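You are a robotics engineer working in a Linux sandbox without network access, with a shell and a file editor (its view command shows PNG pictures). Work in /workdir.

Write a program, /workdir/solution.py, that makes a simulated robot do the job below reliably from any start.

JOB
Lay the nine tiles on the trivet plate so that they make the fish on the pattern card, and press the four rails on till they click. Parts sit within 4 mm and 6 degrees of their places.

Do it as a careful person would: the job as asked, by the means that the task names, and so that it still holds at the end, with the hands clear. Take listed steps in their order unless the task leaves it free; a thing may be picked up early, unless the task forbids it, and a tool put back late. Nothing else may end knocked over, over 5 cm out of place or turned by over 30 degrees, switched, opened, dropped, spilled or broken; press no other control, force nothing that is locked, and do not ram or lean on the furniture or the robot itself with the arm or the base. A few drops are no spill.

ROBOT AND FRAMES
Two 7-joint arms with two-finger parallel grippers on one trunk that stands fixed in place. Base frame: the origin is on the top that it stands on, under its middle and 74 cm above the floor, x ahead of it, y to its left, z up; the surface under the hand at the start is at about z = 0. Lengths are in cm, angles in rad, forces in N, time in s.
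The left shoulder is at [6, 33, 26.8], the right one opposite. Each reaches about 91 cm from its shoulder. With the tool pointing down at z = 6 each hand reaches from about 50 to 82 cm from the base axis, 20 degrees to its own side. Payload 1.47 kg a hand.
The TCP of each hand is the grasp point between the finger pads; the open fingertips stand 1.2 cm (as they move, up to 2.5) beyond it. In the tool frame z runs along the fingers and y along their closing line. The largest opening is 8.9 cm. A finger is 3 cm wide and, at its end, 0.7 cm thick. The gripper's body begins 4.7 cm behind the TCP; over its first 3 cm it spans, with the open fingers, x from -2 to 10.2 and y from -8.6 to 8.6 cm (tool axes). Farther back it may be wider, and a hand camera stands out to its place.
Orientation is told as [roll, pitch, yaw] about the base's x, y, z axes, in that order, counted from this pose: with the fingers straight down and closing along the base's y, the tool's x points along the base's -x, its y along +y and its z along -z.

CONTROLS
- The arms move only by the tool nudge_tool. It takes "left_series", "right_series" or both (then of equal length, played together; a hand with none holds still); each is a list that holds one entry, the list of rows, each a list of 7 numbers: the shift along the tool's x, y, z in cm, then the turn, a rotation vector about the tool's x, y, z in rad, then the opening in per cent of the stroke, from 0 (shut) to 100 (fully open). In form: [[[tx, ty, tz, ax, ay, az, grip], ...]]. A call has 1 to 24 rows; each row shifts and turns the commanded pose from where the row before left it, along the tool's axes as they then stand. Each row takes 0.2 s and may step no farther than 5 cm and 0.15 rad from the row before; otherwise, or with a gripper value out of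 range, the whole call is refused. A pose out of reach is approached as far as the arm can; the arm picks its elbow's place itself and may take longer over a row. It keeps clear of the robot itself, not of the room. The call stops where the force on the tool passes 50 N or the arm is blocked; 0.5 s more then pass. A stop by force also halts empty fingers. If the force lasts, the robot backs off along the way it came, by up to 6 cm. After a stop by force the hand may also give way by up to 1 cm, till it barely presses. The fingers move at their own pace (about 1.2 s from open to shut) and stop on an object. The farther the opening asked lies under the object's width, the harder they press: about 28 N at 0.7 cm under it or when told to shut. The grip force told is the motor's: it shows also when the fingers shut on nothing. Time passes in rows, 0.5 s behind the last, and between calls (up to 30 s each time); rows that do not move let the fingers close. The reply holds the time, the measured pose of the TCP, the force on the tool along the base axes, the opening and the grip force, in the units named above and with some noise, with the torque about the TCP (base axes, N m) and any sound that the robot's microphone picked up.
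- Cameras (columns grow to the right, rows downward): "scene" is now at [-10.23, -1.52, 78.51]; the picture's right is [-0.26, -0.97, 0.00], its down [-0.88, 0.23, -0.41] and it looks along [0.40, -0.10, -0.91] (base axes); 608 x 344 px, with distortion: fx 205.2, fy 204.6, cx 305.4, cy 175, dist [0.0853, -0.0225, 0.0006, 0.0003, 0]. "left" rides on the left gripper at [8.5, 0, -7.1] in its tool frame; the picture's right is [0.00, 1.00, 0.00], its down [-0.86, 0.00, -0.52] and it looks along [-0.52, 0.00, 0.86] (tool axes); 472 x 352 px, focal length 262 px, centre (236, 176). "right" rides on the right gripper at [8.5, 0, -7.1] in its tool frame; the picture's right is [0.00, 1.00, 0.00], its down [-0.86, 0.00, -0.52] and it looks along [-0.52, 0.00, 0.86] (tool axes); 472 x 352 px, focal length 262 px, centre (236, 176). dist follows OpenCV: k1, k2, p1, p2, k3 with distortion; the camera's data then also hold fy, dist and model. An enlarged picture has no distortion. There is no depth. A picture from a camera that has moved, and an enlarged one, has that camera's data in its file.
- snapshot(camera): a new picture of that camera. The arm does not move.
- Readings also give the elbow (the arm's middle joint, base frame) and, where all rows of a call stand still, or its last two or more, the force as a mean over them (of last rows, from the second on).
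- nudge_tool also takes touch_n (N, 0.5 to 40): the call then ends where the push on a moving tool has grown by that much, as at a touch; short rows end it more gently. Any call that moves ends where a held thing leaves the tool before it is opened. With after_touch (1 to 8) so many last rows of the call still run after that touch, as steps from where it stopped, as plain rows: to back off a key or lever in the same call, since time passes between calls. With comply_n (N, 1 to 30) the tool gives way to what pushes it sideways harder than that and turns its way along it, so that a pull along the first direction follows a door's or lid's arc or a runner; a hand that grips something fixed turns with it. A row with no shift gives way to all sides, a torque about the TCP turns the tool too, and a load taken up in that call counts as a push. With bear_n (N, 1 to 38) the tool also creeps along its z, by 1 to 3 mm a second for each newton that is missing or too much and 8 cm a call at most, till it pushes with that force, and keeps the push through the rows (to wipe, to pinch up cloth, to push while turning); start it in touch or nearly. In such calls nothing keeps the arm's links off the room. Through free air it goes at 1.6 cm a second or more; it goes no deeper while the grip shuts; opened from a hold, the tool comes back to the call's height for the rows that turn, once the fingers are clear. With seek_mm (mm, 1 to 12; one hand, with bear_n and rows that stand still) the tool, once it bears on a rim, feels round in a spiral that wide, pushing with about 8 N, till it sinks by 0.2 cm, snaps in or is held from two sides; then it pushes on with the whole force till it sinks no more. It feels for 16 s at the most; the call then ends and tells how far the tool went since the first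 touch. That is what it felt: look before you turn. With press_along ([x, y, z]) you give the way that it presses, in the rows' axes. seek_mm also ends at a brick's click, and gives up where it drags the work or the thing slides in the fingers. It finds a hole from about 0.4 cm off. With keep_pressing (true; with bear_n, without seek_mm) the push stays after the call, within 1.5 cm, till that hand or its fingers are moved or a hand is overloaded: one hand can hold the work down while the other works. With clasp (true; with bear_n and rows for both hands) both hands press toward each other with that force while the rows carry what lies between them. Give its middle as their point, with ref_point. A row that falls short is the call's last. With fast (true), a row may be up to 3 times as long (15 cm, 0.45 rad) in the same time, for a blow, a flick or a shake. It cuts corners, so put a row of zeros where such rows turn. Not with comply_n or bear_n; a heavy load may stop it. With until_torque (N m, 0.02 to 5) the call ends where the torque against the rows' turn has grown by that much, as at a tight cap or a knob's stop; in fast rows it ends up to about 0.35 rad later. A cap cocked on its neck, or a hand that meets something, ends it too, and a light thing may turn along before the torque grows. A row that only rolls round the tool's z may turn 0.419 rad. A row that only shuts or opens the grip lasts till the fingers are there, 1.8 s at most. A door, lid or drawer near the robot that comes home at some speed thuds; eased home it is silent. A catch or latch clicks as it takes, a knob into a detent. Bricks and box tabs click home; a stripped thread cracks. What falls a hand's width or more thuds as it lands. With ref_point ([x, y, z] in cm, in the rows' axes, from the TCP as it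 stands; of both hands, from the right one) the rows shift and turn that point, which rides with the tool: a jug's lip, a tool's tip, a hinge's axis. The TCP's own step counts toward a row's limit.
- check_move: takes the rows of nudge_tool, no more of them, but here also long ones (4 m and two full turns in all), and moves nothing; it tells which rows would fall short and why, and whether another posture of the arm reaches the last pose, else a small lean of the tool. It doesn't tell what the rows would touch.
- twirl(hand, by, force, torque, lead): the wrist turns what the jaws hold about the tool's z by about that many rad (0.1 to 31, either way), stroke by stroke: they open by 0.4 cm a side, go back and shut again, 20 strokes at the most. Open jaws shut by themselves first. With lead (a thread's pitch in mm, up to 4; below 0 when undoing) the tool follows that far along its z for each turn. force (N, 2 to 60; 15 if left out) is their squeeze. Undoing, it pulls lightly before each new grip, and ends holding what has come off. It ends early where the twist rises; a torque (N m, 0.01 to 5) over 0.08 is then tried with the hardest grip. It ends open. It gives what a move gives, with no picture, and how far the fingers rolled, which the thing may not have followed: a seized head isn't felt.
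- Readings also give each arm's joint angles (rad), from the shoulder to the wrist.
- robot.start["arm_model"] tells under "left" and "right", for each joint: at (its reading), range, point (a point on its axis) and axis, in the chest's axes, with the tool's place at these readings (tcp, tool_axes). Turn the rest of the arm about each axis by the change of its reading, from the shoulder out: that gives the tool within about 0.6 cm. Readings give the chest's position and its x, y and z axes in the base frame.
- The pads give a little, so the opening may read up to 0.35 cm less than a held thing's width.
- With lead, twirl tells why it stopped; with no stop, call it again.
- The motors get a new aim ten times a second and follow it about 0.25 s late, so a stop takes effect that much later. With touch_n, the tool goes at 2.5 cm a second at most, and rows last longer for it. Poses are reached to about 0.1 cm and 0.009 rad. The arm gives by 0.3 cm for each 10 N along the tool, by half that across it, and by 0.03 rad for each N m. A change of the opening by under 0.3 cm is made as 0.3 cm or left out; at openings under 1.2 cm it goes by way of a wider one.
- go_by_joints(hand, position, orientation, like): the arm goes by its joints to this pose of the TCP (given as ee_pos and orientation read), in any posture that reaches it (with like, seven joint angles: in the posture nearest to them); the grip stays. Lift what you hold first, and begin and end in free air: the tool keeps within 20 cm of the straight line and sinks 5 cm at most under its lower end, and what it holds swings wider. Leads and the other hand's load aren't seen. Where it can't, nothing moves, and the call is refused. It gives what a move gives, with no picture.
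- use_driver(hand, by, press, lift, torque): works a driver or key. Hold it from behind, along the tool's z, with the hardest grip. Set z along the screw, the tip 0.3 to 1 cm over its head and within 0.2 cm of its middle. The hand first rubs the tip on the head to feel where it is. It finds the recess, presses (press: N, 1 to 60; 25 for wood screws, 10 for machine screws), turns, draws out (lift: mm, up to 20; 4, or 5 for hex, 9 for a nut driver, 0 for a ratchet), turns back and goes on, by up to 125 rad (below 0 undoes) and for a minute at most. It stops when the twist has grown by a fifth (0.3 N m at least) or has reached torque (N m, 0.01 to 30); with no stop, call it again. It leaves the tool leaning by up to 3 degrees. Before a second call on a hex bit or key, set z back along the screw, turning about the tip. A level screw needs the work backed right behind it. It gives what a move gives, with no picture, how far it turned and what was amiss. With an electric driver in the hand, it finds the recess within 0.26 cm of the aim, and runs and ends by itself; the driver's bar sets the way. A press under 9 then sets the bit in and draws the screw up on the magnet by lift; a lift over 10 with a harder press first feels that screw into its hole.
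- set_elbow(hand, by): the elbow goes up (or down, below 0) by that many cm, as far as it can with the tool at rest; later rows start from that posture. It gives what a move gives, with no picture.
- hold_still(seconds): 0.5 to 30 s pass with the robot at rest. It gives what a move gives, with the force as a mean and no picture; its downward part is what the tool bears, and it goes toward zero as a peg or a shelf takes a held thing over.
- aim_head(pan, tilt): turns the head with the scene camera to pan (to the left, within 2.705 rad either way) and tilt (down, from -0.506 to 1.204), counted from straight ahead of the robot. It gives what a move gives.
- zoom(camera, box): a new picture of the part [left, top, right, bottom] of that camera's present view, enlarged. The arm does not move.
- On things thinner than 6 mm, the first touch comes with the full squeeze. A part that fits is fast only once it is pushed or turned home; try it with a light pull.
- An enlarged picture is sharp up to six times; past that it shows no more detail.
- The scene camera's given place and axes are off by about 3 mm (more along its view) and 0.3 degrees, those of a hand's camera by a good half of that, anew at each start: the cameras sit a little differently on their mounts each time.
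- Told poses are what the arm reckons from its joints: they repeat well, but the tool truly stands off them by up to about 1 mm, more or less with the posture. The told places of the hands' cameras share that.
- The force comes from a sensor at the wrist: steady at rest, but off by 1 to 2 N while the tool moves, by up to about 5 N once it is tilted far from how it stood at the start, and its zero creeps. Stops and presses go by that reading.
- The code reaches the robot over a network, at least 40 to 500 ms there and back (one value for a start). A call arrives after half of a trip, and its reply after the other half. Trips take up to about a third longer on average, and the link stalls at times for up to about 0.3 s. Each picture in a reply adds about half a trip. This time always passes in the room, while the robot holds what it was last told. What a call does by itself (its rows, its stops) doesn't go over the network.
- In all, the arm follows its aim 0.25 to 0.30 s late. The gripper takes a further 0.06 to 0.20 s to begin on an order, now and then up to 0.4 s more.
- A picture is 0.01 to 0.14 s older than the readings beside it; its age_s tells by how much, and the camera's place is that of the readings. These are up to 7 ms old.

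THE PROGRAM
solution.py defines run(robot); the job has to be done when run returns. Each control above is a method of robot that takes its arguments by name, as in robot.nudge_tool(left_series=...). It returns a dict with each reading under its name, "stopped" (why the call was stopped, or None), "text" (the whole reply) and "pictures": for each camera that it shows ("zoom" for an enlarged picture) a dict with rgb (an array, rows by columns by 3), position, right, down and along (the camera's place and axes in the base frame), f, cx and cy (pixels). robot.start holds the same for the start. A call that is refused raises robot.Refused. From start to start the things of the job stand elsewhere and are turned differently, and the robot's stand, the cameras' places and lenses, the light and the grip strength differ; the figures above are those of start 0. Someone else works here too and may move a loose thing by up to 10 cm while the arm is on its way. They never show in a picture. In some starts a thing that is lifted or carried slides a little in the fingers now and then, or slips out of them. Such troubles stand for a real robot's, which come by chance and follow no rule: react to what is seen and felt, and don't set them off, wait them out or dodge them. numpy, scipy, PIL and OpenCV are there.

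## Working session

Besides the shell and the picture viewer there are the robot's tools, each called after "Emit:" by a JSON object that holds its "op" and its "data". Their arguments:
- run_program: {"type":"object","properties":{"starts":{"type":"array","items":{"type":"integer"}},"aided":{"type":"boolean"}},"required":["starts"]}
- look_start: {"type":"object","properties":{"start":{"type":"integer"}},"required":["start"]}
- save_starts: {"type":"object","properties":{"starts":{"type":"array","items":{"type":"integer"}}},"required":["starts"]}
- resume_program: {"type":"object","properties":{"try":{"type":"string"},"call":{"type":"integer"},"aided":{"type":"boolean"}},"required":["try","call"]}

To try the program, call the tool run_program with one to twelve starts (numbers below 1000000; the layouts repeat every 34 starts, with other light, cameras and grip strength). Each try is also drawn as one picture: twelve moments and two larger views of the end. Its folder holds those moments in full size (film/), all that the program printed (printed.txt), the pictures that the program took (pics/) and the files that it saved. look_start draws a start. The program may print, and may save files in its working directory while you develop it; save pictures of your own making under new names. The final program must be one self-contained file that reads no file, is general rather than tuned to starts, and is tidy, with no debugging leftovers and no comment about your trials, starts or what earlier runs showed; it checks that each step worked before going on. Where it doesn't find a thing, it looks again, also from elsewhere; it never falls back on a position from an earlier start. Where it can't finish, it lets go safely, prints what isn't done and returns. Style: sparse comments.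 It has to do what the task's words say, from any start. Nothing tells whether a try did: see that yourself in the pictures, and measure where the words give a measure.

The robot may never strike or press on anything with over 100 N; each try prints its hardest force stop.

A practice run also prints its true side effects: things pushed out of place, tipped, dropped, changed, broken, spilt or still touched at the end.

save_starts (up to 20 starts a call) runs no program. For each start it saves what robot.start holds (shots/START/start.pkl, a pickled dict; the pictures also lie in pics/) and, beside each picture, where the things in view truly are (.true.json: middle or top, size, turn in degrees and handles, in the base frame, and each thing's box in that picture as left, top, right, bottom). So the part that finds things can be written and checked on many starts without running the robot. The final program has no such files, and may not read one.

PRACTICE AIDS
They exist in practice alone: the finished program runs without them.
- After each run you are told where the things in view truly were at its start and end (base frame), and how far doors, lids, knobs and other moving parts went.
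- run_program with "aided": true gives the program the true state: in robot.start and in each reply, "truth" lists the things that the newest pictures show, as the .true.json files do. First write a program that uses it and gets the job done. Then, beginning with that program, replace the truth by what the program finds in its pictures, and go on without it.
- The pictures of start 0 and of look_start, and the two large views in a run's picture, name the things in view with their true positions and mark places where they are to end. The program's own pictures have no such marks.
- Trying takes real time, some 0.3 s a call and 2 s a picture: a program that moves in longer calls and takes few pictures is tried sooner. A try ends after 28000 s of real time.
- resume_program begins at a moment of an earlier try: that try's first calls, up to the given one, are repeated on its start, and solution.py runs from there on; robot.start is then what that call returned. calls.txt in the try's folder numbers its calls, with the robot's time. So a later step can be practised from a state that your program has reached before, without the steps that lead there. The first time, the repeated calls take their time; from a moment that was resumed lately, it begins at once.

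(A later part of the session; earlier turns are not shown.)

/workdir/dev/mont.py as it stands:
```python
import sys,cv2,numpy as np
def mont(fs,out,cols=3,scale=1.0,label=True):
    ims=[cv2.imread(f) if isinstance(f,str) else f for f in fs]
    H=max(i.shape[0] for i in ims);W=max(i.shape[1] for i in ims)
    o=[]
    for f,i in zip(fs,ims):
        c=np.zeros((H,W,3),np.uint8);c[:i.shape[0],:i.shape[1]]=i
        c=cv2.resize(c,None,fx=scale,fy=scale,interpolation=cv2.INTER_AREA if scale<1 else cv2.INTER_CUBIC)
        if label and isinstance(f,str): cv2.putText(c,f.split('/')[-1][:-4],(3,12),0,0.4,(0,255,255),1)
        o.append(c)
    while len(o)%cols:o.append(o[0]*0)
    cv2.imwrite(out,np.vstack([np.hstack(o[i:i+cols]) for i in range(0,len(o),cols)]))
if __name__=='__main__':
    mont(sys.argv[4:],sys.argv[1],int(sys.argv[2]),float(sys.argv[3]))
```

View /workdir/runs/055_start132/film.png

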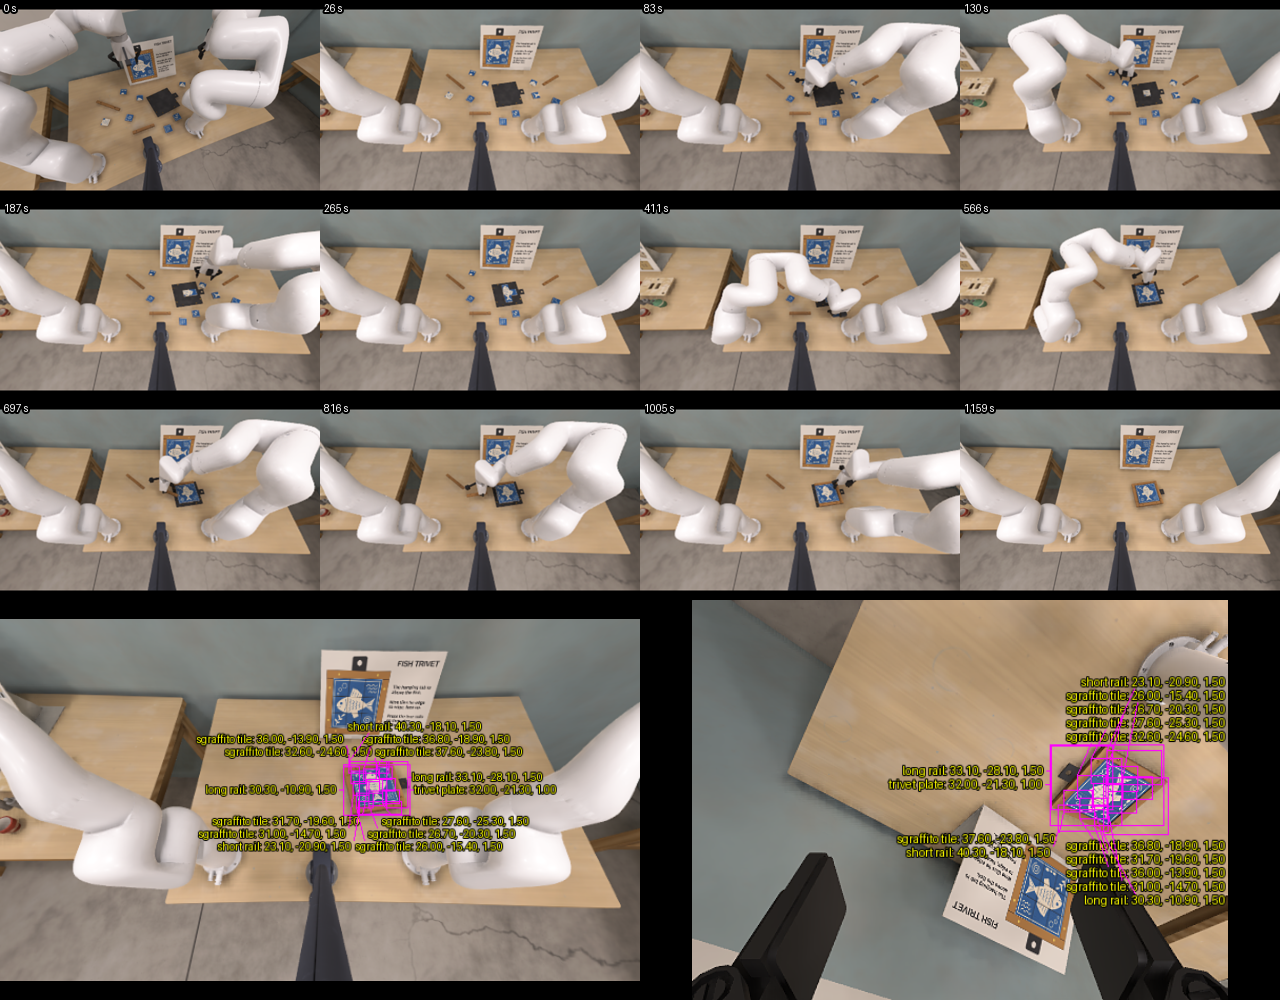

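```bash
cd /workdir && fs=""; for s in 123 124 125 126 127 128 129 130 131 132 133 134; do f=$(ls runs/055_start$s/pics/*_{left,right}.png 2>/dev/null | sort | tail -1); fs="$fs $f"; done; echo $fs; python dev/mont.py tmp/end055.png 4 0.8 $fs
```

```text
runs/055_start123/pics/489_left.png runs/055_start124/pics/409_left.png runs/055_start125/pics/476_right.png runs/055_start126/pics/414_left.png runs/055_start127/pics/427_right.png runs/055_start128/pics/512_right.png runs/055_start129/pics/576_right.png runs/055_start130/pics/462_left.png runs/055_start131/pics/483_right.png runs/055_start132/pics/631_left.png runs/055_start133/pics/439_left.png runs/055_start134/pics/568_right.png
```

View /workdir/tmp/end055.png

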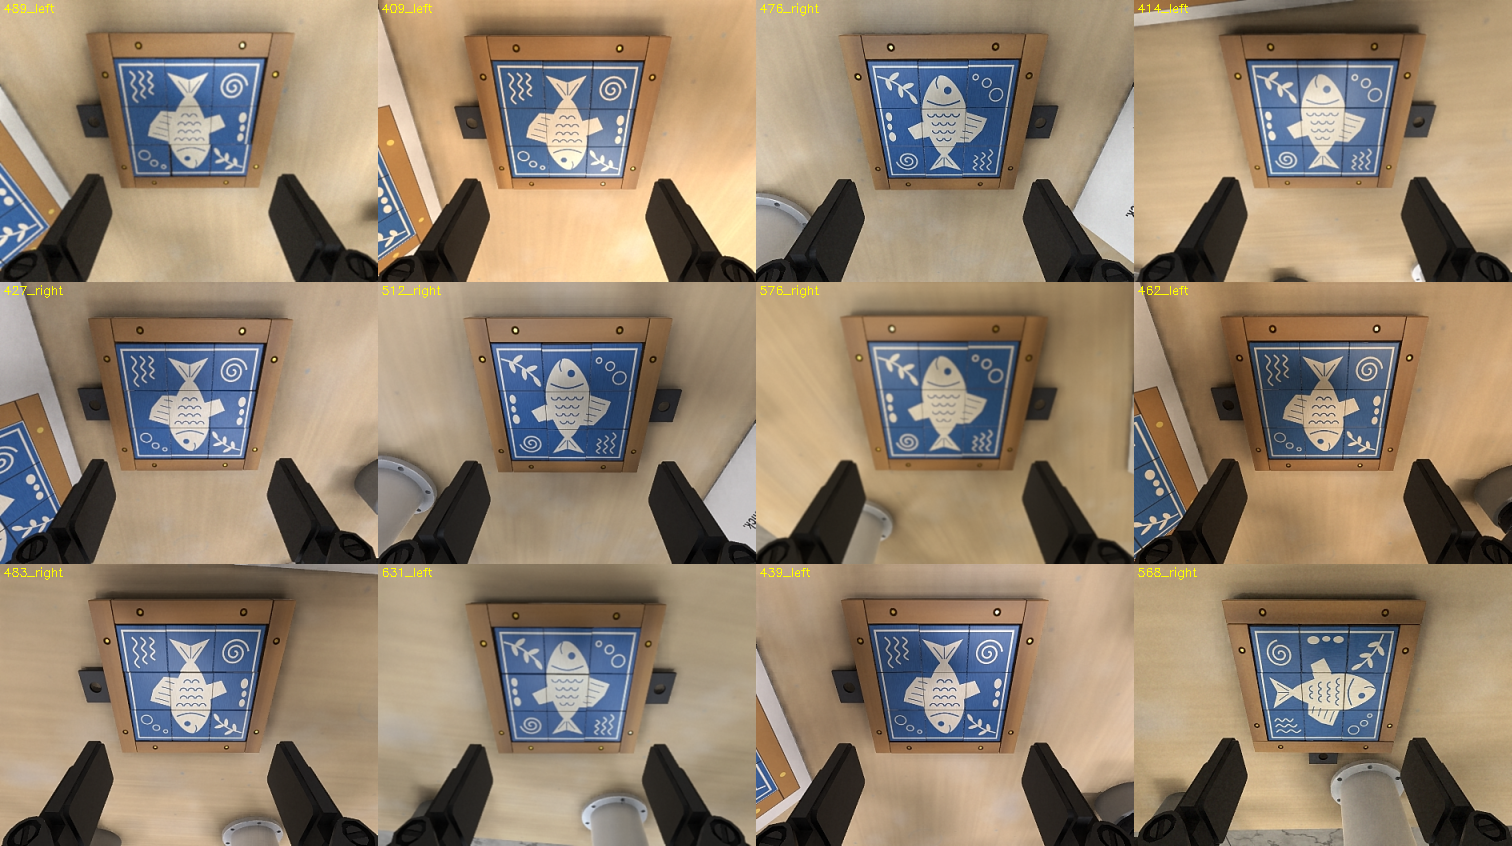

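Emit:
{"op": "run_program", "data": {"starts": [135,136,137,138,139,140,141,142,143,144,145,146]}}

```text
start 135: the program ran to its end; ended at 648 s after 372 calls; force stops 0; side effects: none; picture: runs/056_start135/film.png
truly, at the start (base frame, cm): trivet plate middle [41.6, -10.9, 1.0], turned -44.0 degrees; sgraffito tile middle [45.7, -44.6, 0.6], turned 145.0 degrees; sgraffito tile middle [58.0, -20.4, 0.6], turned -48.0 degrees; sgraffito tile middle [12.5, -18.1, 0.6], turned -77.0 degrees; sgraffito tile middle [53.4, -33.7, 0.6], turned 119.0 degrees; sgraffito tile middle [20.5, -31.2, 0.6], turned 166.0 degrees; sgraffito tile middle [25.2, -22.0, 0.6], turned -49.0 degrees; sgraffito tile middle [34.3, -28.4, 0.6], turned 27.0 degrees; sgraffito tile middle [4.1, 13.0, 0.6], turned -119.0 degrees; sgraffito tile middle [24.1, -0.3, 0.6], turned -86.0 degrees; long rail middle [3.1, -14.5, 0.6], turned 59.0 degrees; short rail middle [15.6, 7.4, 0.6], turned -8.0 degrees; long rail middle [65.9, -43.0, 0.6], turned 128.0 degrees; short rail middle [37.9, -39.4, 0.6], turned 117.0 degrees; pattern card middle [68.2, -4.2, 13.3], turned -46.0 degrees
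truly, at the end (base frame, cm): trivet plate middle [41.6, -10.9, 1.0], turned -44.0 degrees; sgraffito tile middle [40.2, -5.1, 1.5], turned -44.0 degrees; sgraffito tile middle [43.8, -8.5, 1.5], turned -44.0 degrees; sgraffito tile middle [47.5, -12.0, 1.5], turned -44.0 degrees; sgraffito tile middle [36.8, -8.8, 1.5], turned -43.0 degrees; sgraffito tile middle [40.4, -12.2, 1.5], turned -44.0 degrees; sgraffito tile middle [44.0, -15.7, 1.5], turned -44.0 degrees; sgraffito tile middle [33.2, -12.4, 1.5], turned -44.0 degrees; sgraffito tile middle [36.9, -15.8, 1.5], turned -44.0 degrees; sgraffito tile middle [40.5, -19.3, 1.5], turned -44.0 degrees; long rail middle [34.3, -18.5, 1.5], turned -44.0 degrees; short rail middle [34.0, -6.2, 1.5], turned -44.0 degrees; long rail middle [46.4, -5.9, 1.5], turned 136.0 degrees; short rail middle [46.7, -18.2, 1.5], turned 137.0 degrees
Setback: the fingers did not get down round tile 5.
The fish is laid and the four rails are pressed on.

start 136: the program ran to its end; ended at 1040 s after 619 calls; force stops 0; side effects: none; picture: runs/056_start136/film.png
truly, at the start (base frame, cm): trivet plate middle [30.7, -26.0, 1.0], turned 136.0 degrees; sgraffito tile middle [50.3, -41.4, 0.6], turned 135.0 degrees; sgraffito tile middle [-6.6, -6.4, 0.6], turned 109.0 degrees; sgraffito tile middle [6.1, -9.2, 0.6], turned 139.0 degrees; sgraffito tile middle [59.5, -47.5, 0.6], turned 56.0 degrees; sgraffito tile middle [12.9, -19.7, 0.6], turned -97.0 degrees; sgraffito tile middle [49.1, -14.2, 0.6], turned 87.0 degrees; sgraffito tile middle [54.2, -33.3, 0.6], turned 93.0 degrees; sgraffito tile middle [23.0, -8.1, 0.6], turned -120.0 degrees; sgraffito tile middle [37.8, -2.9, 0.6],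 turned -107.0 degrees; long rail middle [14.5, 19.2, 0.6], turned 3.0 degrees; short rail middle [27.0, 7.9, 0.6], turned 102.0 degrees; long rail middle [63.7, -33.0, 0.6], turned -46.0 degrees; short rail middle [72.9, -22.8, 0.6], turned 140.0 degrees; pattern card middle [60.0, 3.4, 13.3], turned -45.0 degrees
truly, at the end (base frame, cm): trivet plate middle [30.7, -26.0, 1.0], turned 136.0 degrees; sgraffito tile middle [32.1, -31.8, 1.5], turned 136.0 degrees; sgraffito tile middle [28.4, -28.3, 1.5], turned 136.0 degrees; sgraffito tile middle [24.8, -24.8, 1.5], turned 136.0 degrees; sgraffito tile middle [35.6, -28.2, 1.5], turned 136.0 degrees; sgraffito tile middle [31.9, -24.7, 1.5], turned 136.0 degrees; sgraffito tile middle [28.3, -21.2, 1.5], turned 136.0 degrees; sgraffito tile middle [39.1, -24.6, 1.5], turned 136.0 degrees; sgraffito tile middle [35.4, -21.1, 1.5], turned 136.0 degrees; sgraffito tile middle [31.8, -17.6, 1.5], turned 136.0 degrees; long rail middle [38.0, -18.3, 1.5], turned -44.0 degrees; short rail middle [25.6, -18.6, 1.5], turned 136.0 degrees; long rail middle [25.8, -31.0, 1.5], turned -44.0 degrees; short rail middle [38.2, -30.7, 1.5], turned 136.0 degrees
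Setback: tile 5 is not in the fingers.
Setback: tile 3 is not in the fingers.
Setback: a long rail is not in the fingers.
Not done: 1 of the rails are not pressed on.

start 137: the program ran to its end; ended at 807 s after 418 calls; force stops 0; side effects: none; picture: runs/056_start137/film.png
truly, at the start (base frame, cm): trivet plate middle [42.3, 13.6, 1.0], turned -133.0 degrees; sgraffito tile middle [20.2, 24.9, 0.6], turned 56.0 degrees; sgraffito tile middle [55.7, 28.3, 0.6], turned -160.0 degrees; sgraffito tile middle [62.2, 54.4, 0.6], turned 97.0 degrees; sgraffito tile middle [13.6, -0.8, 0.6], turned -6.0 degrees; sgraffito tile middle [47.1, 36.4, 0.6], turned 147.0 degrees; sgraffito tile middle [9.8, 21.8, 0.6], turned 1.0 degrees; sgraffito tile middle [32.4, -17.1, 0.6], turned -172.0 degrees; sgraffito tile middle [37.2, 40.6, 0.6], turned 39.0 degrees; sgraffito tile middle [46.7, 49.0, 0.6], turned -40.0 degrees; long rail middle [68.1, 49.9, 0.6], turned -132.0 degrees; short rail middle [72.1, 37.9, 0.6], turned 4.0 degrees; long rail middle [24.9, -5.3, 0.6], turned 53.0 degrees; short rail middle [33.6, -5.4, 0.6], turned -39.0 degrees; pattern card middle [60.4, -2.2, 13.3], turned -137.0 degrees
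truly, at the end (base frame, cm): trivet plate middle [42.3, 13.6, 1.0], turned -133.0 degrees; sgraffito tile middle [48.1, 15.1, 1.5], turned -133.0 degrees; sgraffito tile middle [44.7, 11.4, 1.5], turned -133.0 degrees; sgraffito tile middle [41.3, 7.8, 1.5], turned -133.0 degrees; sgraffito tile middle [44.6, 18.6, 1.5], turned -133.0 degrees; sgraffito tile middle [41.2, 15.0, 1.5], turned -133.0 degrees; sgraffito tile middle [37.7, 11.3, 1.5], turned -133.0 degrees; sgraffito tile middle [40.9, 22.0, 1.5], turned -132.0 degrees; sgraffito tile middle [37.4, 18.4, 1.5], turned -132.0 degrees; sgraffito tile middle [33.9, 14.7, 1.5], turned -133.0 degrees; long rail middle [34.6, 20.9, 1.5], turned -133.0 degrees; short rail middle [47.0, 21.2, 1.5], turned 47.0 degrees; long rail middle [47.4, 8.9, 1.5], turned 47.0 degrees; short rail middle [35.0, 8.5, 1.5], turned 47.0 degrees
Setback: the fingers did not get down round tile 6.
Setback: tile 6 is not where it was seen.
The fish is laid and the four rails are pressed on.

start 138: the program ran to its end; ended at 666 s after 414 calls; force stops 0; side effects: none; picture: runs/056_start138/film.png
truly, at the start (base frame, cm): trivet plate middle [34.3, -20.4, 1.0], turned 91.0 degrees; sgraffito tile middle [32.8, -39.2, 0.6], turned -143.0 degrees; sgraffito tile middle [36.0, -3.1, 0.6], turned 29.0 degrees; sgraffito tile middle [25.6, -2.4, 0.6], turned 90.0 degrees; sgraffito tile middle [47.3, -37.6, 0.6], turned -109.0 degrees; sgraffito tile middle [47.6, 1.6, 0.6], turned -90.0 degrees; sgraffito tile middle [39.0, -47.1, 0.6], turned -87.0 degrees; sgraffito tile middle [14.7, -15.3, 0.6], turned 91.0 degrees; sgraffito tile middle [27.7, 10.7, 0.6], turned -84.0 degrees; sgraffito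 tile middle [17.7, 5.6, 0.6], turned -165.0 degrees; long rail middle [41.2, 21.8, 0.6], turned 52.0 degrees; short rail middle [49.8, -12.1, 0.6], turned 1.0 degrees; short rail middle [57.2, -50.5, 0.6], turned -125.0 degrees; pattern card middle [64.4, -19.3, 13.3], turned -93.0 degrees
truly, at the end (base frame, cm): trivet plate middle [34.3, -20.4, 1.0], turned 91.0 degrees; sgraffito tile middle [31.2, -25.5, 1.5], turned 91.0 degrees; sgraffito tile middle [31.0, -20.5, 1.5], turned 91.0 degrees; sgraffito tile middle [31.0, -15.5, 1.5], turned 91.0 degrees; sgraffito tile middle [36.3, -25.3, 1.5], turned 91.0 degrees; sgraffito tile middle [36.0, -20.3, 1.5], turned 91.0 degrees; sgraffito tile middle [36.0, -15.3, 1.5], turned 91.0 degrees; sgraffito tile middle [41.3, -25.3, 1.5], turned 91.0 degrees; sgraffito tile middle [41.0, -20.3, 1.5], turned 91.0 degrees; sgraffito tile middle [41.1, -15.2, 1.5], turned 90.0 degrees; long rail middle [44.9, -20.2, 1.5], turned 91.0 degrees; short rail middle [36.3, -29.1, 1.5], turned 91.0 degrees; long rail middle [27.4, -20.5, 1.5], turned 91.0 degrees; short rail middle [36.0, -11.6, 1.5], turned 91.0 degrees
Setback: tile 7 is not in the fingers.
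Setback: a long rail is not in the fingers.
The fish is laid and the four rails are pressed on.

start 139: the program ran to its end; ended at 948 s after 500 calls; force stops 0; side effects: none; picture: runs/056_start139/film.png
truly, at the start (base frame, cm): trivet plate middle [29.8, 26.6, 1.0], turned -92.0 degrees; sgraffito tile middle [22.1, -14.4, 0.6], turned 81.0 degrees; sgraffito tile middle [-0.5, 50.7, 0.6], turned -93.0 degrees; sgraffito tile middle [22.5, 0.6, 0.6], turned -69.0 degrees; sgraffito tile middle [24.7, 11.1, 0.6], turned 15.0 degrees; sgraffito tile middle [2.5, 12.7, 0.6], turned -31.0 degrees; sgraffito tile middle [29.0, 43.7, 0.6], turned 60.0 degrees; long rail middle [47.0, 43.0, 0.6], turned 87.0 degrees; short rail middle [39.1, 46.3, 0.6], turned 28.0 degrees; long rail middle [45.6, -12.6, 0.6], turned -14.0 degrees; short rail middle [42.1, 0.4, 0.6], turned 141.0 degrees; pattern card middle [60.4, 24.8, 13.3], turned -90.0 degrees
truly, at the end (base frame, cm): trivet plate middle [29.8, 26.6, 1.0], turned -92.0 degrees; sgraffito tile middle [33.2, 31.5, 1.5], turned -92.0 degrees; sgraffito tile middle [33.0, 26.5, 1.5], turned -92.0 degrees; sgraffito tile middle [32.9, 21.5, 1.5], turned -92.0 degrees; sgraffito tile middle [28.2, 31.7, 1.5], turned -92.0 degrees; sgraffito tile middle [28.1, 26.7, 1.5], turned -92.0 degrees; sgraffito tile middle [27.9, 21.7, 1.5], turned -92.0 degrees; sgraffito tile middle [23.2, 32.0, 1.5], turned -92.0 degrees; sgraffito tile middle [23.0, 27.0, 1.5], turned -92.0 degrees; sgraffito tile middle [22.9, 21.9, 1.5], turned -92.0 degrees; long rail middle [36.8, 26.3, 1.5], turned 88.0 degrees; short rail middle [28.4, 35.4, 1.5], turned -92.0 degrees; long rail middle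 [19.3, 27.0, 1.5], turned -92.0 degrees; short rail middle [27.6, 17.9, 1.5], turned 88.0 degrees
Setback: no way was found to bring tile 9 to its place.
The fish is laid and the four rails are pressed on.

start 140: the program ran to its end; ended at 910 s after 535 calls; force stops 0; side effects: none; picture: runs/056_start140/film.png
truly, at the start (base frame, cm): trivet plate middle [33.7, 3.8, 1.0], turned -107.0 degrees; sgraffito tile middle [12.1, -0.5, 0.6], turned -41.0 degrees; sgraffito tile middle [3.4, 19.5, 0.6], turned 147.0 degrees; sgraffito tile middle [22.1, 25.1, 0.6], turned 93.0 degrees; sgraffito tile middle [30.4, -21.2, 0.6], turned -113.0 degrees; sgraffito tile middle [14.1, 17.6, 0.6], turned 43.0 degrees; sgraffito tile middle [19.0, -16.0, 0.6], turned 88.0 degrees; sgraffito tile middle [27.1, -29.7, 0.6], turned 151.0 degrees; sgraffito tile middle [36.5, 24.9, 0.6], turned 163.0 degrees; sgraffito tile middle [23.7, 39.7, 0.6], turned -109.0 degrees; long rail middle [37.3, 46.6, 0.6], turned -42.0 degrees; short rail middle [51.3, 30.7, 0.6], turned 115.0 degrees; long rail middle [36.5, -21.9, 0.6], turned -91.0 degrees; short rail middle [42.5, -25.8, 0.6], turned -172.0 degrees; pattern card middle [61.1, 3.0, 13.3], turned -89.0 degrees
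truly, at the end (base frame, cm): trivet plate middle [33.7, 3.8, 1.0], turned -107.0 degrees; sgraffito tile middle [38.3, 7.7, 1.5], turned -107.0 degrees; sgraffito tile middle [36.8, 2.9, 1.5], turned -107.0 degrees; sgraffito tile middle [35.3, -2.0, 1.5], turned -107.0 degrees; sgraffito tile middle [33.5, 9.1, 1.5], turned -107.0 degrees; sgraffito tile middle [32.0, 4.4, 1.5], turned -107.0 degrees; sgraffito tile middle [30.5, -0.4, 1.5], turned -107.0 degrees; sgraffito tile middle [28.7, 10.6, 1.5], turned -107.0 degrees; sgraffito tile middle [27.2, 5.8, 1.5], turned -107.0 degrees; sgraffito tile middle [25.7, 1.0, 1.5], turned -107.0 degrees; long rail middle [23.6, 7.0, 1.5], turned -107.0 degrees; short rail middle [34.6, 12.7, 1.5], turned 73.0 degrees; long rail middle [40.3, 1.8, 1.5], turned -107.0 degrees; short rail middle [29.4, -4.0, 1.5], turned -107.0 degrees
Setback: tile 2 is not in the fingers.
Setback: tile 6 is not in the fingers.
Setback: tile 1 is not in the fingers.
Setback: the fingers did not get down round tile 1.
The fish is laid and the four rails are pressed on.

start 141: the program ran to its end; ended at 853 s after 470 calls; force stops 0; side effects: none; picture: runs/056_start141/film.png
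truly, at the start (base frame, cm): trivet plate middle [38.9, -19.3, 1.0], turned 172.0 degrees; sgraffito tile middle [28.1, -52.4, 0.6], turned 131.0 degrees; sgraffito tile middle [24.4, -0.5, 0.6], turned -77.0 degrees; sgraffito tile middle [18.6, 8.2, 0.6], turned 117.0 degrees; sgraffito tile middle [16.3, -23.8, 0.6], turned 90.0 degrees; sgraffito tile middle [29.7, 18.6, 0.6], turned -178.0 degrees; sgraffito tile middle [29.7, -37.6, 0.6], turned -179.0 degrees; sgraffito tile middle [21.0, -15.1, 0.6], turned 111.0 degrees; sgraffito tile middle [33.4, 5.6, 0.6], turned -172.0 degrees; long rail middle [40.4, 8.1, 0.6], turned -89.0 degrees; short rail middle [46.0, 9.5, 0.6], turned -3.0 degrees; long rail middle [42.0, -45.9, 0.6], turned -84.0 degrees; short rail middle [47.7, -42.3, 0.6], turned -5.0 degrees; pattern card middle [63.9, -19.1, 13.3], turned -92.0 degrees
truly, at the end (base frame, cm): trivet plate middle [38.9, -19.3, 1.0], turned 172.0 degrees; sgraffito tile middle [43.4, -23.3, 1.5], turned 173.0 degrees; sgraffito tile middle [38.4, -22.6, 1.5], turned 172.0 degrees; sgraffito tile middle [33.5, -21.9, 1.5], turned 172.0 degrees; sgraffito tile middle [44.1, -18.4, 1.5], turned 173.0 degrees; sgraffito tile middle [39.1, -17.7, 1.5], turned 172.0 degrees; sgraffito tile middle [34.2, -16.9, 1.5], turned 172.0 degrees; sgraffito tile middle [44.9, -13.3, 1.5], turned 172.0 degrees; sgraffito tile middle [39.9, -12.7, 1.5], turned 172.0 degrees; sgraffito tile middle [34.9, -12.0, 1.5], turned 172.0 degrees; long rail middle [40.5, -8.8, 1.5], turned -8.0 degrees; short rail middle [30.6, -16.2, 1.5], turned -9.0 degrees; long rail middle [37.9, -26.1, 1.5], turned -8.0 degrees; short rail middle [47.9, -18.8, 1.5], turned -8.0 degrees
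Setback: tile 2 is not in the fingers.
Setback: tile 2 is not in the fingers.
Setback: tile 4 is not in the fingers.
Setback: a long rail is not in the fingers.
The fish is laid and the four rails are pressed on.

start 142: the program ran to its end; ended at 803 s after 460 calls; force stops 0; side effects: none; picture: runs/056_start142/film.png
truly, at the start (base frame, cm): trivet plate middle [37.7, -18.0, 1.0], turned -45.0 degrees; sgraffito tile middle [35.1, -51.0, 0.6], turned 153.0 degrees; sgraffito tile middle [24.7, -6.4, 0.6], turned 40.0 degrees; sgraffito tile middle [16.0, 0.6, 0.6], turned 129.0 degrees; sgraffito tile middle [51.4, -33.0, 0.6], turned 90.0 degrees; sgraffito tile middle [13.9, -12.5, 0.6], turned 37.0 degrees; sgraffito tile middle [59.7, -16.2, 0.6], turned -76.0 degrees; sgraffito tile middle [68.1, -25.0, 0.6], turned -116.0 degrees; sgraffito tile middle [6.8, -21.1, 0.6], turned 28.0 degrees; sgraffito tile middle [20.0, -29.6, 0.6], turned -136.0 degrees; long rail middle [27.1, 1.8, 0.6], turned -40.0 degrees; short rail middle [35.5, 11.0, 0.6], turned 115.0 degrees; long rail middle [67.0, -39.8, 0.6], turned -52.0 degrees; short rail middle [50.4, -5.3, 0.6], turned -128.0 degrees; pattern card middle [64.2, 0.5, 13.3], turned -44.0 degrees
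truly, at the end (base frame, cm): trivet plate middle [37.7, -18.0, 1.0], turned -45.0 degrees; sgraffito tile middle [36.4, -12.2, 1.5], turned -44.0 degrees; sgraffito tile middle [39.9, -15.8, 1.5], turned -44.0 degrees; sgraffito tile middle [43.5, -19.3, 1.5], turned -45.0 degrees; sgraffito tile middle [32.9, -15.8, 1.5], turned -44.0 degrees; sgraffito tile middle [36.4, -19.4, 1.5], turned -45.0 degrees; sgraffito tile middle [40.0, -22.9, 1.5], turned -45.0 degrees; sgraffito tile middle [29.3, -19.3, 1.5], turned -44.0 degrees; sgraffito tile middle [32.9, -22.9, 1.5], turned -45.0 degrees; sgraffito tile middle [36.4, -26.4, 1.5], turned -45.0 degrees; long rail middle [42.6, -13.1, 1.5], turned -45.0 degrees; short rail middle [42.7, -25.5, 1.5], turned 135.0 degrees; long rail middle [30.3, -25.5, 1.5], turned -45.0 degrees; short rail middle [30.3, -13.2, 1.5], turned 135.0 degrees
Setback: tile 6 is not in the fingers.
Setback: tile 6 is not in the fingers.
Setback: tile 7 is not in the fingers.
The fish is laid and the four rails are pressed on.

start 143: the program ran to its end; ended at 900 s after 540 calls; force stops 0; side effects: none; picture: runs/056_start143/film.png
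truly, at the start (base frame, cm): trivet plate middle [34.9, -16.5, 1.0], turned 96.0 degrees; sgraffito tile middle [8.5, 7.8, 0.6], turned -54.0 degrees; sgraffito tile middle [20.1, 7.5, 0.6], turned -65.0 degrees; sgraffito tile middle [23.0, -40.2, 0.6], turned -101.0 degrees; sgraffito tile middle [10.3, -3.5, 0.6], turned 45.0 degrees; sgraffito tile middle [17.0, -18.5, 0.6], turned -130.0 degrees; sgraffito tile middle [5.4, -23.7, 0.6], turned 180.0 degrees; sgraffito tile middle [39.1, 27.6, 0.6], turned 18.0 degrees; sgraffito tile middle [30.1, 11.3, 0.6], turned 8.0 degrees; long rail middle [35.6, 12.1, 0.6], turned -90.0 degrees; short rail middle [42.5, 7.2, 0.6], turned -170.0 degrees; long rail middle [34.0, -42.1, 0.6], turned 101.0 degrees; short rail middle [50.2, -46.5, 0.6], turned 34.0 degrees; pattern card middle [59.2, -15.9, 13.3], turned -89.0 degrees
truly, at the end (base frame, cm): trivet plate middle [34.9, -16.5, 1.0], turned 96.0 degrees; sgraffito tile middle [32.2, -21.9, 1.5], turned 96.0 degrees; sgraffito tile middle [31.7, -16.8, 1.5], turned 95.0 degrees; sgraffito tile middle [31.2, -11.8, 1.5], turned 95.0 degrees; sgraffito tile middle [37.2, -21.3, 1.5], turned 96.0 degrees; sgraffito tile middle [36.7, -16.3, 1.5], turned 95.0 degrees; sgraffito tile middle [36.2, -11.3, 1.5], turned 95.0 degrees; sgraffito tile middle [42.1, -20.8, 1.5], turned 96.0 degrees; sgraffito tile middle [41.7, -15.8, 1.5], turned 95.0 degrees; sgraffito tile middle [41.1, -10.8, 1.5], turned 95.0 degrees; long rail middle [45.4, -15.5, 1.5], turned -84.0 degrees; short rail middle [35.9, -7.6, 1.5], turned -84.0 degrees; long rail middle [28.0, -17.2, 1.5], turned 96.0 degrees; short rail middle [37.6, -25.0, 1.5], turned 96.0 degrees
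Setback: tile 1 is not in the fingers.
Setback: tile 3 is not in the fingers.
The fish is laid and the four rails are pressed on.

start 144: the program ran to its end; ended at 709 s after 414 calls; force stops 0; side effects: none; picture: runs/056_start144/film.png
truly, at the start (base frame, cm): trivet plate middle [33.4, -11.8, 1.0], turned -37.0 degrees; sgraffito tile middle [51.6, -28.6, 0.6], turned -144.0 degrees; sgraffito tile middle [24.0, -31.9, 0.6], turned -151.0 degrees; sgraffito tile middle [17.8, -24.0, 0.6], turned -62.0 degrees; sgraffito tile middle [14.5, -4.9, 0.6], turned -99.0 degrees; sgraffito tile middle [45.2, -23.9, 0.6], turned 173.0 degrees; sgraffito tile middle [36.6, -45.0, 0.6], turned -113.0 degrees; sgraffito tile middle [-1.8, -9.8, 0.6], turned 44.0 degrees; sgraffito tile middle [14.0, 17.7, 0.6], turned 91.0 degrees; long rail middle [24.8, 7.6, 0.6], turned 38.0 degrees; short rail middle [26.5, 24.8, 0.6], turned -179.0 degrees; long rail middle [55.4, -22.0, 0.6], turned -39.0 degrees; short rail middle [54.7, -8.9, 0.6], turned -135.0 degrees; pattern card middle [54.1, 10.2, 13.3], turned -47.0 degrees
truly, at the end (base frame, cm): trivet plate middle [33.4, -11.8, 1.0], turned -37.0 degrees; sgraffito tile middle [31.3, -6.1, 1.5], turned -37.0 degrees; sgraffito tile middle [35.3, -9.2, 1.5], turned -37.0 degrees; sgraffito tile middle [39.3, -12.3, 1.5], turned -37.0 degrees; sgraffito tile middle [28.3, -10.2, 1.5], turned -38.0 degrees; sgraffito tile middle [32.3, -13.3, 1.5], turned -38.0 degrees; sgraffito tile middle [36.3, -16.4, 1.5], turned -37.0 degrees; sgraffito tile middle [25.2, -14.1, 1.5], turned -38.0 degrees; sgraffito tile middle [29.2, -17.2, 1.5], turned -38.0 degrees; sgraffito tile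 middle [33.2, -20.3, 1.5], turned -37.0 degrees; long rail middle [37.6, -6.2, 1.5], turned -37.0 degrees; short rail middle [39.2, -18.5, 1.5], turned 143.0 degrees; long rail middle [27.0, -20.2, 1.5], turned -37.0 degrees; short rail middle [25.3, -7.9, 1.5], turned 143.0 degrees
Setback: the fingers did not get down round tile 5.
The fish is laid and the four rails are pressed on.

start 145: the program ran to its end; ended at 770 s after 452 calls; force stops 0; side effects: none; picture: runs/056_start145/film.png
truly, at the start (base frame, cm): trivet plate middle [41.5, -15.1, 1.0], turned -53.0 degrees; sgraffito tile middle [42.4, -51.8, 0.6], turned 33.0 degrees; sgraffito tile middle [11.0, -4.9, 0.6], turned 177.0 degrees; sgraffito tile middle [25.1, -5.9, 0.6], turned -62.0 degrees; sgraffito tile middle [54.5, -40.9, 0.6], turned 174.0 degrees; sgraffito tile middle [21.4, -20.0, 0.6], turned -48.0 degrees; sgraffito tile middle [59.6, -21.5, 0.6], turned 11.0 degrees; sgraffito tile middle [33.5, -38.5, 0.6], turned -12.0 degrees; sgraffito tile middle [9.5, 7.6, 0.6], turned 112.0 degrees; sgraffito tile middle [22.7, -34.9, 0.6], turned 117.0 degrees; long rail middle [23.5, 7.4, 0.6], turned -46.0 degrees; short rail middle [27.6, 12.4, 0.6], turned -124.0 degrees; long rail middle [49.0, -34.7, 0.6], turned -126.0 degrees; short rail middle [63.7, -38.5, 0.6], turned 37.0 degrees; pattern card middle [63.1, -2.5, 13.3], turned -44.0 degrees
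truly, at the end (base frame, cm): trivet plate middle [41.5, -15.1, 1.0], turned -53.0 degrees; sgraffito tile middle [41.2, -9.2, 1.5], turned -53.0 degrees; sgraffito tile middle [44.2, -13.2, 1.5], turned -53.0 degrees; sgraffito tile middle [47.2, -17.2, 1.5], turned -53.0 degrees; sgraffito tile middle [37.2, -12.2, 1.5], turned -53.0 degrees; sgraffito tile middle [40.2, -16.2, 1.5], turned -53.0 degrees; sgraffito tile middle [43.2, -20.2, 1.5], turned -54.0 degrees; sgraffito tile middle [33.2, -15.2, 1.5], turned -53.0 degrees; sgraffito tile middle [36.2, -19.2, 1.5], turned -53.0 degrees; sgraffito tile middle [39.1, -23.2, 1.5], turned -53.0 degrees; long rail middle [33.1, -21.4, 1.5], turned -53.0 degrees; short rail middle [34.8, -9.2, 1.5], turned -53.0 degrees; long rail middle [47.1, -10.9, 1.5], turned 127.0 degrees; short rail middle [45.3, -23.1, 1.5], turned -53.0 degrees
The fish is laid and the four rails are pressed on.

start 146: the program ran to its end; ended at 649 s after 371 calls; force stops 0; side effects: none; picture: runs/056_start146/film.png
truly, at the start (base frame, cm): trivet plate middle [35.8, -20.0, 1.0], turned -90.0 degrees; sgraffito tile middle [29.4, 4.4, 0.6], turned 115.0 degrees; sgraffito tile middle [28.3, 17.9, 0.6], turned 44.0 degrees; sgraffito tile middle [35.1, -42.7, 0.6], turned 28.0 degrees; sgraffito tile middle [25.1, -4.7, 0.6], turned 98.0 degrees; sgraffito tile middle [34.3, -59.4, 0.6], turned 34.0 degrees; sgraffito tile middle [17.0, -23.7, 0.6], turned -172.0 degrees; sgraffito tile middle [9.6, 2.2, 0.6], turned 28.0 degrees; sgraffito tile middle [16.6, -9.2, 0.6], turned 58.0 degrees; long rail middle [38.8, 16.0, 0.6], turned -96.0 degrees; short rail middle [57.6, 5.7, 0.6], turned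 -72.0 degrees; long rail middle [35.0, -34.1, 0.6], turned -10.0 degrees; short rail middle [43.4, -47.1, 0.6], turned -18.0 degrees; pattern card middle [64.5, -24.1, 13.3], turned -85.0 degrees
truly, at the end (base frame, cm): trivet plate middle [35.8, -20.0, 1.0], turned -90.0 degrees; sgraffito tile middle [39.1, -15.0, 1.5], turned -90.0 degrees; sgraffito tile middle [39.1, -20.0, 1.5], turned -90.0 degrees; sgraffito tile middle [39.0, -25.0, 1.5], turned -90.0 degrees; sgraffito tile middle [34.1, -15.0, 1.5], turned -90.0 degrees; sgraffito tile middle [34.1, -20.0, 1.5], turned -90.0 degrees; sgraffito tile middle [34.0, -25.0, 1.5], turned -90.0 degrees; sgraffito tile middle [29.0, -15.0, 1.5], turned -90.0 degrees; sgraffito tile middle [29.1, -20.0, 1.5], turned -90.0 degrees; sgraffito tile middle [28.9, -25.0, 1.5], turned -90.0 degrees; long rail middle [25.3, -20.0, 1.5], turned -90.0 degrees; short rail middle [34.0, -11.3, 1.5], turned -90.0 degrees; long rail middle [42.8, -20.0, 1.5], turned 90.0 degrees; short rail middle [34.0, -28.8, 1.5], turned -90.0 degrees
Setback: tile 4 is not in the fingers.
The fish is laid and the four rails are pressed on.
```

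```bash
cd /workdir; cat dev/pics.py; head -3 runs/056_start136/calls.txt | cut -c1-400; grep -n -i -E "left the tool|snap\b|click|thud|heard" runs/056_start136/calls.txt | cut -c1-260 | grep -v snapshot | head -30
```

```text
import sys,glob
d=sys.argv[1]
pics=[f.split('/')[-1] for f in sorted(glob.glob(d+'/pics/*.png'),key=lambda f:int(f.split('/')[-1].split('_')[0])) if '/000_' not in f]
calls=[l.split() for l in open(d+'/calls.txt') if 'snapshot' in l or 'zoom' in l]
lo,hi=(float(sys.argv[2]),float(sys.argv[3])) if len(sys.argv)>2 else (0,1e9)
print(len(pics),len(calls))
for p,c in zip(pics,calls):
    if lo<=float(c[1])<=hi: print(p,c[0],c[1])
1 2.6 s nudge_tool
2 3.9 s aim_head
3 4.0 s snapshot
```

View /workdir/runs/056_start136/film.png

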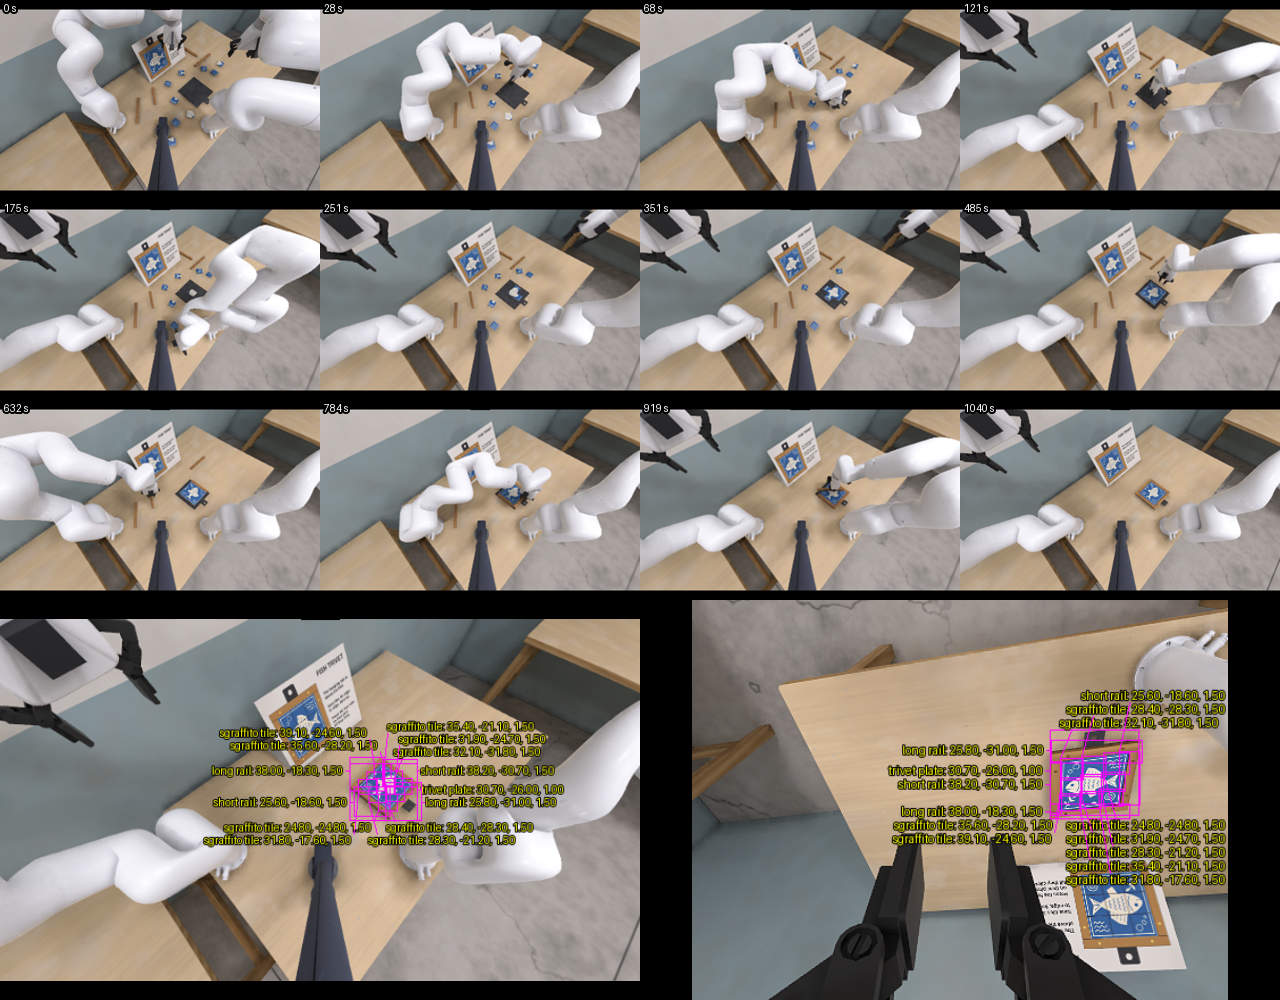

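```bash
cd /workdir && python dev/pics.py runs/056_start136 760 1040; tail -175 runs/056_start136/calls.txt | awk '{printf "%s:%s:%s ", $1,$2,$4}'; cat dev/log.py; cat dev/build.sh
```

```text
104 104
511_left.png 462 773.1
517_left.png 467 783.7
527_left.png 477 795.4
540_left.png 490 815.6
543_left.png 493 820.7
554_left.png 503 834.0
557_left.png 506 837.8
565_left.png 514 850.8
568_left.png 517 854.9
577_left.png 526 867.0
585_right.png 533 882.0
595_right.png 543 898.4
597_right.png 545 900.5
600_right.png 548 907.3
615_right.png 562 935.3
620_right.png 567 946.4
639_left.png 585 984.0
641_left.png 587 986.3
644_left.png 590 990.5
649_left.png 595 1001.6
656_left.png 602 1010.6
672_left.png 617 1034.6
445:741.6:go_by_joints 446:743.9:go_by_joints 447:743.9:snapshot 448:745.9:nudge_tool 449:748.9:nudge_tool 450:750.1:nudge_tool 451:755.0:nudge_tool 452:755.8:nudge_tool 453:759.1:nudge_tool 454:760.3:nudge_tool 455:761.3:nudge_tool 456:762.3:nudge_tool 457:764.8:go_by_joints 458:767.4:go_by_joints 459:769.2:nudge_tool 460:771.1:go_by_joints 461:773.0:go_by_joints 462:773.1:snapshot 463:774.2:nudge_tool 464:777.0:nudge_tool 465:778.8:nudge_tool 466:783.7:nudge_tool 467:783.7:snapshot 468:785.1:nudge_tool 469:786.0:nudge_tool 470:786.8:nudge_tool 471:787.6:nudge_tool 472:790.2:nudge_tool 473:791.2:nudge_tool 474:792.4:nudge_tool 475:794.3:nudge_tool 476:795.3:go_by_joints 477:795.4:snapshot 478:798.5:nudge_tool 479:799.5:go_by_joints 480:800.5:nudge_tool 481:803.9:nudge_tool 482:805.5:nudge_tool 483:807.1:nudge_tool 484:808.8:nudge_tool 485:810.0:nudge_tool 486:811.3:nudge_tool 487:812.3:nudge_tool 488:814.5:nudge_tool 489:815.5:go_by_joints 490:815.6:snapshot 491:818.2:nudge_tool 492:820.6:go_by_joints 493:820.7:snapshot 494:821.8:nudge_tool 495:822.6:nudge_tool 496:823.5:nudge_tool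 497:826.1:nudge_tool 498:828.1:nudge_tool 499:829.9:nudge_tool 500:830.9:nudge_tool 501:832.6:nudge_tool 502:833.9:go_by_joints 503:834.0:snapshot 504:836.6:nudge_tool 505:837.7:go_by_joints 506:837.8:snapshot 507:839.6:nudge_tool 508:843.1:nudge_tool 509:845.0:nudge_tool 510:846.8:nudge_tool 511:847.8:nudge_tool 512:849.6:nudge_tool 513:850.7:go_by_joints 514:850.8:snapshot 515:853.7:nudge_tool 516:854.8:go_by_joints 517:854.9:snapshot 518:856.0:nudge_tool 519:856.8:nudge_tool 520:859.5:nudge_tool 521:861.3:nudge_tool 522:863.3:nudge_tool 523:864.2:nudge_tool 524:865.8:nudge_tool 525:866.9:go_by_joints 526:867.0:snapshot 527:869.8:go_by_joints 528:872.2:go_by_joints 529:873.2:nudge_tool 530:876.7:go_by_joints 531:879.3:go_by_joints 532:881.9:go_by_joints 533:882.0:snapshot 534:883.9:nudge_tool 535:886.8:nudge_tool 536:888.8:nudge_tool 537:890.2:nudge_tool 538:891.1:nudge_tool 539:892.3:nudge_tool 540:893.5:nudge_tool 541:895.4:nudge_tool 542:898.3:go_by_joints 543:898.4:snapshot 544:900.5:go_by_joints 545:900.5:snapshot 546:904.3:nudge_tool 547:907.2:go_by_joints 548:907.3:snapshot 549:908.5:nudge_tool 550:911.3:nudge_tool 551:913.1:nudge_tool 552:918.6:nudge_tool 553:921.1:nudge_tool 554:922.8:nudge_tool 555:925.7:nudge_tool 556:926.9:nudge_tool 557:928.1:nudge_tool 558:929.0:nudge_tool 559:930.2:nudge_tool 560:933.9:go_by_joints 561:935.3:go_by_joints 562:935.3:snapshot 563:936.4:nudge_tool 564:939.3:nudge_tool 565:941.5:nudge_tool 566:946.3:nudge_tool 567:946.4:snapshot 568:947.8:nudge_tool 569:949.5:nudge_tool 570:950.6:nudge_tool 571:951.7:nudge_tool 572:955.1:go_by_joints 573:957.9:go_by_joints 574:960.8:nudge_tool 575:962.7:go_by_joints 576:964.7:go_by_joints 577:965.6:nudge_tool 578:971.1:nudge_tool 579:974.7:nudge_tool 580:977.9:nudge_tool 581:979.4:nudge_tool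 582:980.3:nudge_tool 583:982.4:nudge_tool 584:983.9:go_by_joints 585:984.0:snapshot 586:986.2:go_by_joints 587:986.3:snapshot 588:989.0:nudge_tool 589:990.5:go_by_joints 590:990.5:snapshot 591:991.6:nudge_tool 592:994.7:nudge_tool 593:996.7:nudge_tool 594:1001.5:nudge_tool 595:1001.6:snapshot 596:1002.9:nudge_tool 597:1005.5:nudge_tool 598:1006.5:nudge_tool 599:1007.6:nudge_tool 600:1009.2:nudge_tool 601:1010.6:go_by_joints 602:1010.6:snapshot 603:1013.7:nudge_tool 604:1015.0:go_by_joints 605:1015.9:nudge_tool 606:1019.6:nudge_tool 607:1021.3:nudge_tool 608:1022.9:nudge_tool 609:1024.5:nudge_tool 610:1026.2:nudge_tool 611:1027.8:nudge_tool 612:1029.0:nudge_tool 613:1030.3:nudge_tool 614:1031.2:nudge_tool 615:1033.2:nudge_tool 616:1034.5:go_by_joints 617:1034.6:snapshot 618:1038.0:go_by_joints 619:1039.7:go_by_joints 

_print = print


def print(*a):
    with open("dev.log", "a") as f:
        _print(*a, file=f)
    if not str(a[0]).startswith("DEV"):
        _print(*a)


_run = run


def run(robot):
    import traceback
    try:
        _run(robot)
    except Exception as e:
        print("DEV", traceback.format_exc())
        _print("CRASH", repr(e))
#!/bin/bash
cd /workdir
if [ "$1" = final ]; then cat src/*.py | grep -v '# DEV$' > solution.py; else cat src/*.py dev/log.py "$@" > solution.py; fi
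python -m pyflakes solution.py 2>/dev/null; python -c "import ast;ast.parse(open('/workdir/solution.py').read())"; wc -l solution.py
```

```bash
cd /workdir && P=runs/056_start136/pics; python dev/mont.py tmp/a.png 4 0.8 $P/585_right.png $P/595_right.png $P/597_right.png $P/600_right.png $P/615_right.png $P/620_right.png $P/639_left.png $P/641_left.png $P/644_left.png $P/649_left.png $P/656_left.png $P/672_left.png
```

```text
(no output)
```

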